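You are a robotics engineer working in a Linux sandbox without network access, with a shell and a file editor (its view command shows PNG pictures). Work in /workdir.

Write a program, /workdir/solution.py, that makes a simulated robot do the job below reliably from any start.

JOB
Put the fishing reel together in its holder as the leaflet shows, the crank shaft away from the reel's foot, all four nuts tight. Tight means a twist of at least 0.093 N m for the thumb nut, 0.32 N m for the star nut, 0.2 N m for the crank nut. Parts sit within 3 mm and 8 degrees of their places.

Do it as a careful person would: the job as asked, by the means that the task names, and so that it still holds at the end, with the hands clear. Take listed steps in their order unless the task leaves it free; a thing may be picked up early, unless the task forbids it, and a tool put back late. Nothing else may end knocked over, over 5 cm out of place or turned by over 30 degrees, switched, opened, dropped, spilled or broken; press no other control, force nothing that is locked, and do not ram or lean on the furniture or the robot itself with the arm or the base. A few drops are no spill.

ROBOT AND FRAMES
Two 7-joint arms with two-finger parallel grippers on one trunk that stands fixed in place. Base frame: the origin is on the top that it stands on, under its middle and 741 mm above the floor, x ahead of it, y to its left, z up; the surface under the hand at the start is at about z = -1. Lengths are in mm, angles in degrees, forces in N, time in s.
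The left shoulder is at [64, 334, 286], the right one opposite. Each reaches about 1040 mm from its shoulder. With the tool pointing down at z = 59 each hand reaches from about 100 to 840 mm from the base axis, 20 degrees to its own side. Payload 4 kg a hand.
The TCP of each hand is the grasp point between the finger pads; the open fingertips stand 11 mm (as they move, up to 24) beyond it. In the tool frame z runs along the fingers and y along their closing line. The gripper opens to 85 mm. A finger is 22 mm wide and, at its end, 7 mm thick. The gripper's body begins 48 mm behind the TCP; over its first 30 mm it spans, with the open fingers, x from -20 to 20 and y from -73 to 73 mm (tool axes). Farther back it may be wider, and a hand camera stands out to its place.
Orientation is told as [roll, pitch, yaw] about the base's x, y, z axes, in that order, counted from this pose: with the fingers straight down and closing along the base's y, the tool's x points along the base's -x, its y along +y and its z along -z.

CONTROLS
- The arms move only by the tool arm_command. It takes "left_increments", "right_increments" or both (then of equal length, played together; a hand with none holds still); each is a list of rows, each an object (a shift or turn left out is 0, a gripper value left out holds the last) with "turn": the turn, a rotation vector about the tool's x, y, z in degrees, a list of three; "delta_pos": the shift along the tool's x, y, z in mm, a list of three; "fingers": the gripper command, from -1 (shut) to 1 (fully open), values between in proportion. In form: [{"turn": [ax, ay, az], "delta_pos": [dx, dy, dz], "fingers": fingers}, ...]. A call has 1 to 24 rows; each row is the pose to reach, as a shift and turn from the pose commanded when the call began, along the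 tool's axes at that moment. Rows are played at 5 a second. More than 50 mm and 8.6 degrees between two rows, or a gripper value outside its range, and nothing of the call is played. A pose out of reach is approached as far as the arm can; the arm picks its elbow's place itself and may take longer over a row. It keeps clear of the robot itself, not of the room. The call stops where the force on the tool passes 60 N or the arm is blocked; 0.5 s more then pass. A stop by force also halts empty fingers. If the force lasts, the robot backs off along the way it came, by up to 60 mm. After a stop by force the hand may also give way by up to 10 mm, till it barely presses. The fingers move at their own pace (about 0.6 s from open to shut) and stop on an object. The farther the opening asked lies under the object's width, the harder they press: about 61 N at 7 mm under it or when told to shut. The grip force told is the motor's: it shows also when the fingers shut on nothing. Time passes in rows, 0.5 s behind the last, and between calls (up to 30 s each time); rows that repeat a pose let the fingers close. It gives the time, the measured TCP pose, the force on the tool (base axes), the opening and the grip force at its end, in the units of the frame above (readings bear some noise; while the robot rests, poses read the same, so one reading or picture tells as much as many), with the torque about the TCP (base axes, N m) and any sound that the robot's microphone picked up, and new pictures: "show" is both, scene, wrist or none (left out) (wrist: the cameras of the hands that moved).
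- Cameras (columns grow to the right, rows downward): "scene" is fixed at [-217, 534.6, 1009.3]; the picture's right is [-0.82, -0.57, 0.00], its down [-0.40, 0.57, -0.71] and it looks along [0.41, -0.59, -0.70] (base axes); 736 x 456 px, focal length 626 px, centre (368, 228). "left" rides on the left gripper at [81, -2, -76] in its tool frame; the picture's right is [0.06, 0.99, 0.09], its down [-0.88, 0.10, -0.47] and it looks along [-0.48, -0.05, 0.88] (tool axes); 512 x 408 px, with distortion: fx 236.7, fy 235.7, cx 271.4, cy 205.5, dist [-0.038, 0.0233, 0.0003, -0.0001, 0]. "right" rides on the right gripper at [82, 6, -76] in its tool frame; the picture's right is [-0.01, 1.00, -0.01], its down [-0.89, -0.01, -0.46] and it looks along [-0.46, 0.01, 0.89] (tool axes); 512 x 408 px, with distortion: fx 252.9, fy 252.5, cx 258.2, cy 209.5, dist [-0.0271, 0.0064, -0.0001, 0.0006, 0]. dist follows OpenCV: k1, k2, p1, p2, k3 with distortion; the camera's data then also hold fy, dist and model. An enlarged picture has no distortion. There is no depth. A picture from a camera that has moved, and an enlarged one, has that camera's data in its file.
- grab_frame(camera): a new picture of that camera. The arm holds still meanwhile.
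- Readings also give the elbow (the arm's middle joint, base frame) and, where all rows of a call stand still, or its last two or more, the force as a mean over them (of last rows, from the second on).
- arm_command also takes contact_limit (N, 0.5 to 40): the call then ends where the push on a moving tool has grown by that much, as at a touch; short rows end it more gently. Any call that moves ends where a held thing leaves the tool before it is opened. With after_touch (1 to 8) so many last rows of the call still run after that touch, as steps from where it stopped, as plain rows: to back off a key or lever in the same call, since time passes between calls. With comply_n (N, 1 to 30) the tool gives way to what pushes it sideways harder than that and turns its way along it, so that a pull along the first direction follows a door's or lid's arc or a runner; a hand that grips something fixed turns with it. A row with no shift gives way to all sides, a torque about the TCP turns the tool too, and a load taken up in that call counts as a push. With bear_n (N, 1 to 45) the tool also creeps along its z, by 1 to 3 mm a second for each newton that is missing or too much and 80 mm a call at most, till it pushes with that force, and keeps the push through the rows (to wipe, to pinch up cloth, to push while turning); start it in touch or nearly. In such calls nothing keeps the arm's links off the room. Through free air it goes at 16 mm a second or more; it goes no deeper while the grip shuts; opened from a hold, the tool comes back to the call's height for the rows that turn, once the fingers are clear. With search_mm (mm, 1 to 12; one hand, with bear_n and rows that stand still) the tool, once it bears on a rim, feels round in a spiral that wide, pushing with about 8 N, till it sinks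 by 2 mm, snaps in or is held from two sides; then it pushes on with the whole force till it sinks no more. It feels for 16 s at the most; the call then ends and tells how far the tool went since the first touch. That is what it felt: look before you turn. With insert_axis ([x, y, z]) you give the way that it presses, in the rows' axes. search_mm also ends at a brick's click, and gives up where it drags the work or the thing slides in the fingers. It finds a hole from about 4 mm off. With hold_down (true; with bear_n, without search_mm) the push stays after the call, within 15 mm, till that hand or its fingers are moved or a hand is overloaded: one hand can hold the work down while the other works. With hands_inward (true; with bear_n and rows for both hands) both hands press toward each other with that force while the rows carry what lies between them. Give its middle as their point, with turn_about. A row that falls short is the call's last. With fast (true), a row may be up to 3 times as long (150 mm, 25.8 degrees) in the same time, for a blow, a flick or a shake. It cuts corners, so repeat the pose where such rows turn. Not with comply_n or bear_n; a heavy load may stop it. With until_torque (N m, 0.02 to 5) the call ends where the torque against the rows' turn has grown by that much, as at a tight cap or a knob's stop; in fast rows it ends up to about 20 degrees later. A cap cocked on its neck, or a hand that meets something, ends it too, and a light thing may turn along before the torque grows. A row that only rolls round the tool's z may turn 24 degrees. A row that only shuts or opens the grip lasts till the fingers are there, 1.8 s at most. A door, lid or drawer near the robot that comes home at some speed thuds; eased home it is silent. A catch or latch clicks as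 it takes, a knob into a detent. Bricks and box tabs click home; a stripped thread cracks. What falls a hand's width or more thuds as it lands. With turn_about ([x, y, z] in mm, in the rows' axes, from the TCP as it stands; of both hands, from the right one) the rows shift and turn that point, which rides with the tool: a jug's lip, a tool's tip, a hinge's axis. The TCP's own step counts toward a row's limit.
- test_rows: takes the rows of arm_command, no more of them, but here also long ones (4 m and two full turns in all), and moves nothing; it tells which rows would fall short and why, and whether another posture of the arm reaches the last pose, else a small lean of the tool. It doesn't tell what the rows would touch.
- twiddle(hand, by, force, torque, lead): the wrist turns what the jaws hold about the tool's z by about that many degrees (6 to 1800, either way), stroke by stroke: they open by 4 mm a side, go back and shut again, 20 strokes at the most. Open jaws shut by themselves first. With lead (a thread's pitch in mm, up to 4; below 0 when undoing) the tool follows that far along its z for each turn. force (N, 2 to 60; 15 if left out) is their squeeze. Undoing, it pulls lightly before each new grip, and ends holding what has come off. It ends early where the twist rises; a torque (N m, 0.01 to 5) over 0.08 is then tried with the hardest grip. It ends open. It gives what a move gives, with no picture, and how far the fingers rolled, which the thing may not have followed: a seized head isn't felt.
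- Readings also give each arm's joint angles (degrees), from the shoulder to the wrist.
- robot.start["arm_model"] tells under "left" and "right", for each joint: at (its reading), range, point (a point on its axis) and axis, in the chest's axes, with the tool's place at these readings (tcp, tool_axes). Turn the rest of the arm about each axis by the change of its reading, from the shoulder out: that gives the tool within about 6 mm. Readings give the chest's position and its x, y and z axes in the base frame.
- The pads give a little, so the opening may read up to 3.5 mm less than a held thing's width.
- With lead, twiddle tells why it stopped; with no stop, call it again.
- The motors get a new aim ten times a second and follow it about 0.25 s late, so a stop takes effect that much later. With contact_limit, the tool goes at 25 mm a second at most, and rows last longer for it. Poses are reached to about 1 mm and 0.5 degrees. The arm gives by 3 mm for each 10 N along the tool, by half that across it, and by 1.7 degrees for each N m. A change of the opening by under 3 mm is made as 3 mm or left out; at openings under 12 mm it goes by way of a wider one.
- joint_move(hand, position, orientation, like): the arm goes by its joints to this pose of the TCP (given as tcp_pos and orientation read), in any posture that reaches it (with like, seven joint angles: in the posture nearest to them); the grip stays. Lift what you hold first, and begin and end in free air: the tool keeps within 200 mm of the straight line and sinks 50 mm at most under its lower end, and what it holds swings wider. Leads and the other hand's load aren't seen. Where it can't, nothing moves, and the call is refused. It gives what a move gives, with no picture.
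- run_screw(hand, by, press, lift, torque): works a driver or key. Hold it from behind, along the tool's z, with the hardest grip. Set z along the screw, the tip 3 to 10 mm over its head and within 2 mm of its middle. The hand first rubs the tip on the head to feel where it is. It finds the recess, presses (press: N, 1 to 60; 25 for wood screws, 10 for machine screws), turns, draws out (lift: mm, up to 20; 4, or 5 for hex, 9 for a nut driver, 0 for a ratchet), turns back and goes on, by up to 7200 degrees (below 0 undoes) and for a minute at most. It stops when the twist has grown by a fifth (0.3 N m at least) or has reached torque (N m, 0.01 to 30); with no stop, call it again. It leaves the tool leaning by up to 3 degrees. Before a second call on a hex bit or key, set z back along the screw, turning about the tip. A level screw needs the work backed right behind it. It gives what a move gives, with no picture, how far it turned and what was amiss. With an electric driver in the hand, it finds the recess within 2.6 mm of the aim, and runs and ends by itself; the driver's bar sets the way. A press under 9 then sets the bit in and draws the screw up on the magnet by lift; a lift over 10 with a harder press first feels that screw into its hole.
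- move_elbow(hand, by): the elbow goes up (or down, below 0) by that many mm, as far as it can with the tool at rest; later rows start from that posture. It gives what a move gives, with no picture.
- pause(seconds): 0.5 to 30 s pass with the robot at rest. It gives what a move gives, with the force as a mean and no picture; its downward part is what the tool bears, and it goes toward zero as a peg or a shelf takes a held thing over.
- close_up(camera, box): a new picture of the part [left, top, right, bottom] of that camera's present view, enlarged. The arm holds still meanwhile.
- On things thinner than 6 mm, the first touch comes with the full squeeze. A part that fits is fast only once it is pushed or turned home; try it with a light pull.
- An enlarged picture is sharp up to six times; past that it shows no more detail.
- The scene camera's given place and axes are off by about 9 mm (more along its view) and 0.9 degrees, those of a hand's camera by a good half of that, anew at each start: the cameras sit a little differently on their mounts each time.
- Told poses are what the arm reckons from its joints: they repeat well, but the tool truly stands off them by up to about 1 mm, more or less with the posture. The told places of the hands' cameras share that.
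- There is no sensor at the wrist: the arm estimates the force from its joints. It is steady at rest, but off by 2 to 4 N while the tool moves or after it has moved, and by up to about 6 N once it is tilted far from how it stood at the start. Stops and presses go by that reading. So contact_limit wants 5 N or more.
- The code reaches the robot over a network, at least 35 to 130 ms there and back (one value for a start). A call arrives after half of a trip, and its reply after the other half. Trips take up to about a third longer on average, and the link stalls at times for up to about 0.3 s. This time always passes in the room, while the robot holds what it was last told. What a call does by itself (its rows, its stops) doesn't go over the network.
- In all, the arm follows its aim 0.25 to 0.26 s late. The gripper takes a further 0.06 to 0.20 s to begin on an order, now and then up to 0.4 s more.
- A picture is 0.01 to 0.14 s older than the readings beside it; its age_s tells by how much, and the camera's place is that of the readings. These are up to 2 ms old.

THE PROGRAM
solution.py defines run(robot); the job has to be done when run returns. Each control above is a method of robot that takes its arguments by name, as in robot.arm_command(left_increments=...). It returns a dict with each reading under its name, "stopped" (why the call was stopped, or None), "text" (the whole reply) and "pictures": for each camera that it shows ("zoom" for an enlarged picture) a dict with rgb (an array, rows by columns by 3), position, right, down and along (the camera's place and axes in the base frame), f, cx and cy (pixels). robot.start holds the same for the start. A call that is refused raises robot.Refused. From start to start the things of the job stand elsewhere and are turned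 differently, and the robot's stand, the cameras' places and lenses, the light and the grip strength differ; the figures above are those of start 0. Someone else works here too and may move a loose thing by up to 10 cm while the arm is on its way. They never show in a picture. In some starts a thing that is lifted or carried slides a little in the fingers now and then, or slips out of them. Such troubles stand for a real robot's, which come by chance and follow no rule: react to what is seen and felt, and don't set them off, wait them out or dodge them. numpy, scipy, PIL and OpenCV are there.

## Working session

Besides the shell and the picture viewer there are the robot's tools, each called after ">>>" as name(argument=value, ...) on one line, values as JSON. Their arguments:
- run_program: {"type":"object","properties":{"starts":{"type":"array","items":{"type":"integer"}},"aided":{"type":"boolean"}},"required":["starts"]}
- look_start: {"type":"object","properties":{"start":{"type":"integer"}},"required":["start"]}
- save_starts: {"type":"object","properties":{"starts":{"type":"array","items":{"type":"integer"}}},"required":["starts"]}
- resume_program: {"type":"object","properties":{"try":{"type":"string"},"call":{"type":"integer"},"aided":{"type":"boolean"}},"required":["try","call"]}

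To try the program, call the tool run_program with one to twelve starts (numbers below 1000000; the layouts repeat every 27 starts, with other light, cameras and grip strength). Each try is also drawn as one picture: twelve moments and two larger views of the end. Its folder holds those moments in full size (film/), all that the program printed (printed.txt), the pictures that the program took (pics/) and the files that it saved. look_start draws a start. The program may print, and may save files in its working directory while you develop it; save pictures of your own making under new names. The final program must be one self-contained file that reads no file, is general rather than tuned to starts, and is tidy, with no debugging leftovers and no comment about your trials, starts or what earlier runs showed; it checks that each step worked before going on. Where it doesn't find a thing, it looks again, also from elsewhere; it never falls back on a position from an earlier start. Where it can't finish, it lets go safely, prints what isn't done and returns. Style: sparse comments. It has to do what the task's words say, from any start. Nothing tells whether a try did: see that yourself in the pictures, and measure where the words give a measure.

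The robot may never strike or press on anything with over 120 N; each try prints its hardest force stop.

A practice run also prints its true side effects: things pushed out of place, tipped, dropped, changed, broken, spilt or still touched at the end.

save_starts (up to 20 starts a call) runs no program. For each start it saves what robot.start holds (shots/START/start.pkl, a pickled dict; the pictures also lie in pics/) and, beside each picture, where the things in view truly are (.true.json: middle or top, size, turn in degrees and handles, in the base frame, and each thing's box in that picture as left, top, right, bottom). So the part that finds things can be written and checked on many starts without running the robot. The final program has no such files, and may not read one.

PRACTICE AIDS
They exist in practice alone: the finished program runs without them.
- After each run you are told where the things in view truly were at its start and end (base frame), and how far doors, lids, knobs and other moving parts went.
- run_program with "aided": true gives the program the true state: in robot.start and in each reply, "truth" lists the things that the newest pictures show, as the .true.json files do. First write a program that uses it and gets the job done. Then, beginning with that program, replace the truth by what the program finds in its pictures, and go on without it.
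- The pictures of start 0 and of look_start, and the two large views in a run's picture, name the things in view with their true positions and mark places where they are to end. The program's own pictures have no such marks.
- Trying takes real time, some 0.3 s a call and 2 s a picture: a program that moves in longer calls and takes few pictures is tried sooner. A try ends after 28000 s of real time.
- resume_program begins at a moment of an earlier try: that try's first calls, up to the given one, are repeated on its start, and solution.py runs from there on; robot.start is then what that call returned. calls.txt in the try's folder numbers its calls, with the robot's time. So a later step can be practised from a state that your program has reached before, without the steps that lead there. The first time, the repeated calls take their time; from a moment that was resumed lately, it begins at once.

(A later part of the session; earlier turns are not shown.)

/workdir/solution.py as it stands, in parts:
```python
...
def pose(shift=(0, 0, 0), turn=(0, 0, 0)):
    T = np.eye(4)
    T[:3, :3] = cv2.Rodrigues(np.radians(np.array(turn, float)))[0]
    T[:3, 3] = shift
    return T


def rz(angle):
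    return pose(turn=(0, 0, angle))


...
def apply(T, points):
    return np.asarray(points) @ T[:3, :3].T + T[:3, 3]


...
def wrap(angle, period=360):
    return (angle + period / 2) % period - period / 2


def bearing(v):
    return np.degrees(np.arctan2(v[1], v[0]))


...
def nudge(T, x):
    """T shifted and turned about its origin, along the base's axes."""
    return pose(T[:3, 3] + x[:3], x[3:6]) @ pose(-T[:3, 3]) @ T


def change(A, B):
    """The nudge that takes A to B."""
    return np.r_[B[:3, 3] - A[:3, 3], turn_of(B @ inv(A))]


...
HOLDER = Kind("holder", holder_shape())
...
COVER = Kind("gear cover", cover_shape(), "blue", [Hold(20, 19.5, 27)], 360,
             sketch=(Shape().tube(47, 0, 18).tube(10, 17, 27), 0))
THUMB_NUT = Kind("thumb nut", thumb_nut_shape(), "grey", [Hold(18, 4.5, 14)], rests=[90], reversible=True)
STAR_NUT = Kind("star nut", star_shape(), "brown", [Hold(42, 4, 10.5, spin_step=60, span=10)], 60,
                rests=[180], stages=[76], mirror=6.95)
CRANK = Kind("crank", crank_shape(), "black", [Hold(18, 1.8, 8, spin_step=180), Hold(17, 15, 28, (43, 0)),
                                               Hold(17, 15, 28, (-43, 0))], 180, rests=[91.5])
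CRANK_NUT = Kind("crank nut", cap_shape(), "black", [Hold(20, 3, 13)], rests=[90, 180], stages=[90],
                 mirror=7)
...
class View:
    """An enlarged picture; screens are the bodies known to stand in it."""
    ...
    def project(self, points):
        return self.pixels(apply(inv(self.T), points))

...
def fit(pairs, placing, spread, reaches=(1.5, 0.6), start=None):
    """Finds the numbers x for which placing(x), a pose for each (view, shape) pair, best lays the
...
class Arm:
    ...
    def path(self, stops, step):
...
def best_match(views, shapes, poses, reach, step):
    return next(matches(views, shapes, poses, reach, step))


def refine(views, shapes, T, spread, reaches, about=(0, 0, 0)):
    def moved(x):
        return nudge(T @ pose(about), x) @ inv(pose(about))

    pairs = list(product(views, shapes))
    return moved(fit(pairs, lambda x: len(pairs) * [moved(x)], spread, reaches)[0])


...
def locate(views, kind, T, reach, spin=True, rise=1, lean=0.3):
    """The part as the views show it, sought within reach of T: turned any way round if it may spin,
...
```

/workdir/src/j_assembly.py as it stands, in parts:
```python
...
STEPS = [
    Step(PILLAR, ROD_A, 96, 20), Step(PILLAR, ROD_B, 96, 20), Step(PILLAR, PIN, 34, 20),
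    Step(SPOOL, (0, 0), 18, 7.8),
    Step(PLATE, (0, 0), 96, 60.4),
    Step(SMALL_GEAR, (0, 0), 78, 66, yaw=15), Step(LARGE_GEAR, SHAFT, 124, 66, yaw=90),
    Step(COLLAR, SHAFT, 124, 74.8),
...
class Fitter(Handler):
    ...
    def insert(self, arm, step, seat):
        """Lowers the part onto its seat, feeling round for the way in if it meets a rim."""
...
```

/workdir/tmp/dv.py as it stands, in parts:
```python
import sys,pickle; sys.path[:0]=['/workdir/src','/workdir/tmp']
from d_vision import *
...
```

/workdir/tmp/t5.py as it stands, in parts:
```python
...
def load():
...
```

View /workdir/tmp/s.png

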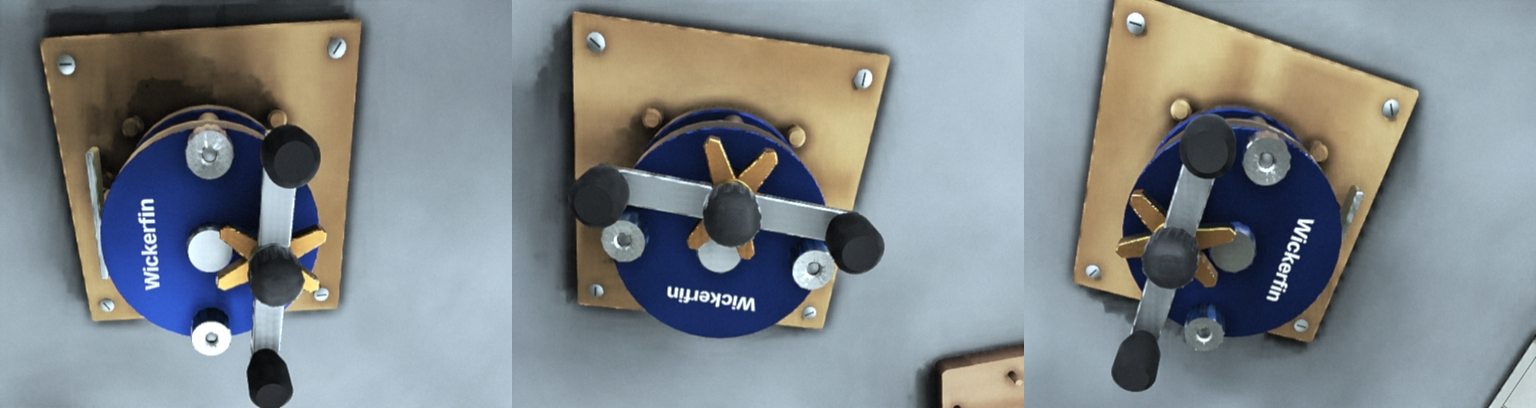

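```bash
cd /workdir; cat > tmp/m266.py <<'EOF'
import sys,json,glob
sys.path.insert(0,'/workdir/src')
from j_assembly import *
np.set_printoptions(precision=1,suppress=True)
views=[]
for f in sorted(glob.glob('/workdir/runs/064_start266/pics/*zoom.json')):
    j={k:np.array(v) for k,v in json.load(open(f)).items()}; j['rgb']=cv2.imread(f[:-4]+'png')[...,::-1].copy(); views.append(View(j))
F=pose((320,72,7))@rz(-137)
parts=[(s.kind,pose((*s.at,s.home))) for s in STEPS if s.kind in (COVER,THUMB_NUT,STAR_NUT,CRANK,CRANK_NUT)]
C=parts[0][1]
def placing(x):
    e=inv(pose(x[6:9],x[9:])); return [v.T@e@inv(v.told)@nudge(F,x)@C for v in views]
def px(P): return np.ravel([v.project(apply(T,15*Z)) for v,T in zip(views,P)])
sp=np.array([5,5,.3,.1,.1,3,6,6,8,.6,.6,.6])
seen=px(best_match([v],[COVER.shape],[F@C],20,2)[1] for v in views)
x=least_squares(lambda x:np.r_[(px(placing(x))-seen)/3,x/sp],0*sp,x_scale=sp).x
x,q=fit([(v,COVER.shape) for v in views],placing,sp,(6,4,2,1,1),x)
F=nudge(F,x)
for v in views: v.T=v.told@pose(x[6:9],x[9:])
_,H=best_match(views,[HOLDER.shape],[F@rz(a) for a in range(-44,45,2)],3,3)
H=refine(views,[HOLDER.shape],H,(3,3,3,.01,.01,2),(4,2,1)); print('fit',round(q,2),'holder top against seated cover',change(F,H)[2].round(1))
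for k,P in parts[1:]:
    t=locate(views,k,F@P,2); T=refine(views,[k.shape],t.T,(2,2,3,.1,.1,4),(2,1,.7))
    print(k.name,(inv(F@P)@T)[:3,3],'yaw',round(wrap(bearing((inv(F)@T)[:,0]),180),1) if k is CRANK else '',round(t.score,2))
EOF
python3 tmp/m266.py; cmp solution.py old/final_060.py && echo "solution.py = tested final"; cmp solution.py runs/060_start268/solution.py && echo "identical to the file of the last tries"; grep -n "open(\|pickle\|import os\|truth" solution.py; rm -rf __pycache__
```

```text
fit 0.51 holder top against seated cover -1.1
thumb nut [ 0.  -0.8  1.1] yaw  0.58
thumb nut [-0.   0.6  0.8] yaw  0.5
star nut [ 0.3  0.4 -0. ] yaw  0.23
crank [ 1.1  0.2 -0.5] yaw -0.5 0.37
solution.py = tested final
identical to the file of the last triesTraceback (most recent call last):
  File "/workdir/tmp/m266.py", line 23, in <module>
    t=locate(views,k,F@P,2); T=refine(views,[k.shape],t.T,(2,2,3,.1,.1,4),(2,1,.7))
  File "/workdir/src/g_finding.py", line 88, in locate
    if thing.score > LIKELY: log('    twin', kind.name, slant(thing.T), thing.score, evidence(views, turned) / evidence(views, thing), truly(kind, thing.T))  #LOG
                             ^^^
NameError: name 'log' is not defined
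```

```bash
cd /workdir; sed -i 's/^np.set_printoptions/import builtins; builtins.log=builtins.truly=builtins.snap=lambda *a: None\nnp.set_printoptions/' tmp/m266.py; python3 tmp/m266.py; grep -c "log(" solution.py
```

```text
fit 0.51 holder top against seated cover -1.1
thumb nut [ 0.  -0.8  1.1] yaw  0.58
thumb nut [-0.   0.6  0.8] yaw  0.5
star nut [ 0.3  0.4 -0. ] yaw  0.23
crank [ 1.1  0.2 -0.5] yaw -0.5 0.37
crank nut [ 0.4  0.3 -1.5] yaw  0.44
0
```

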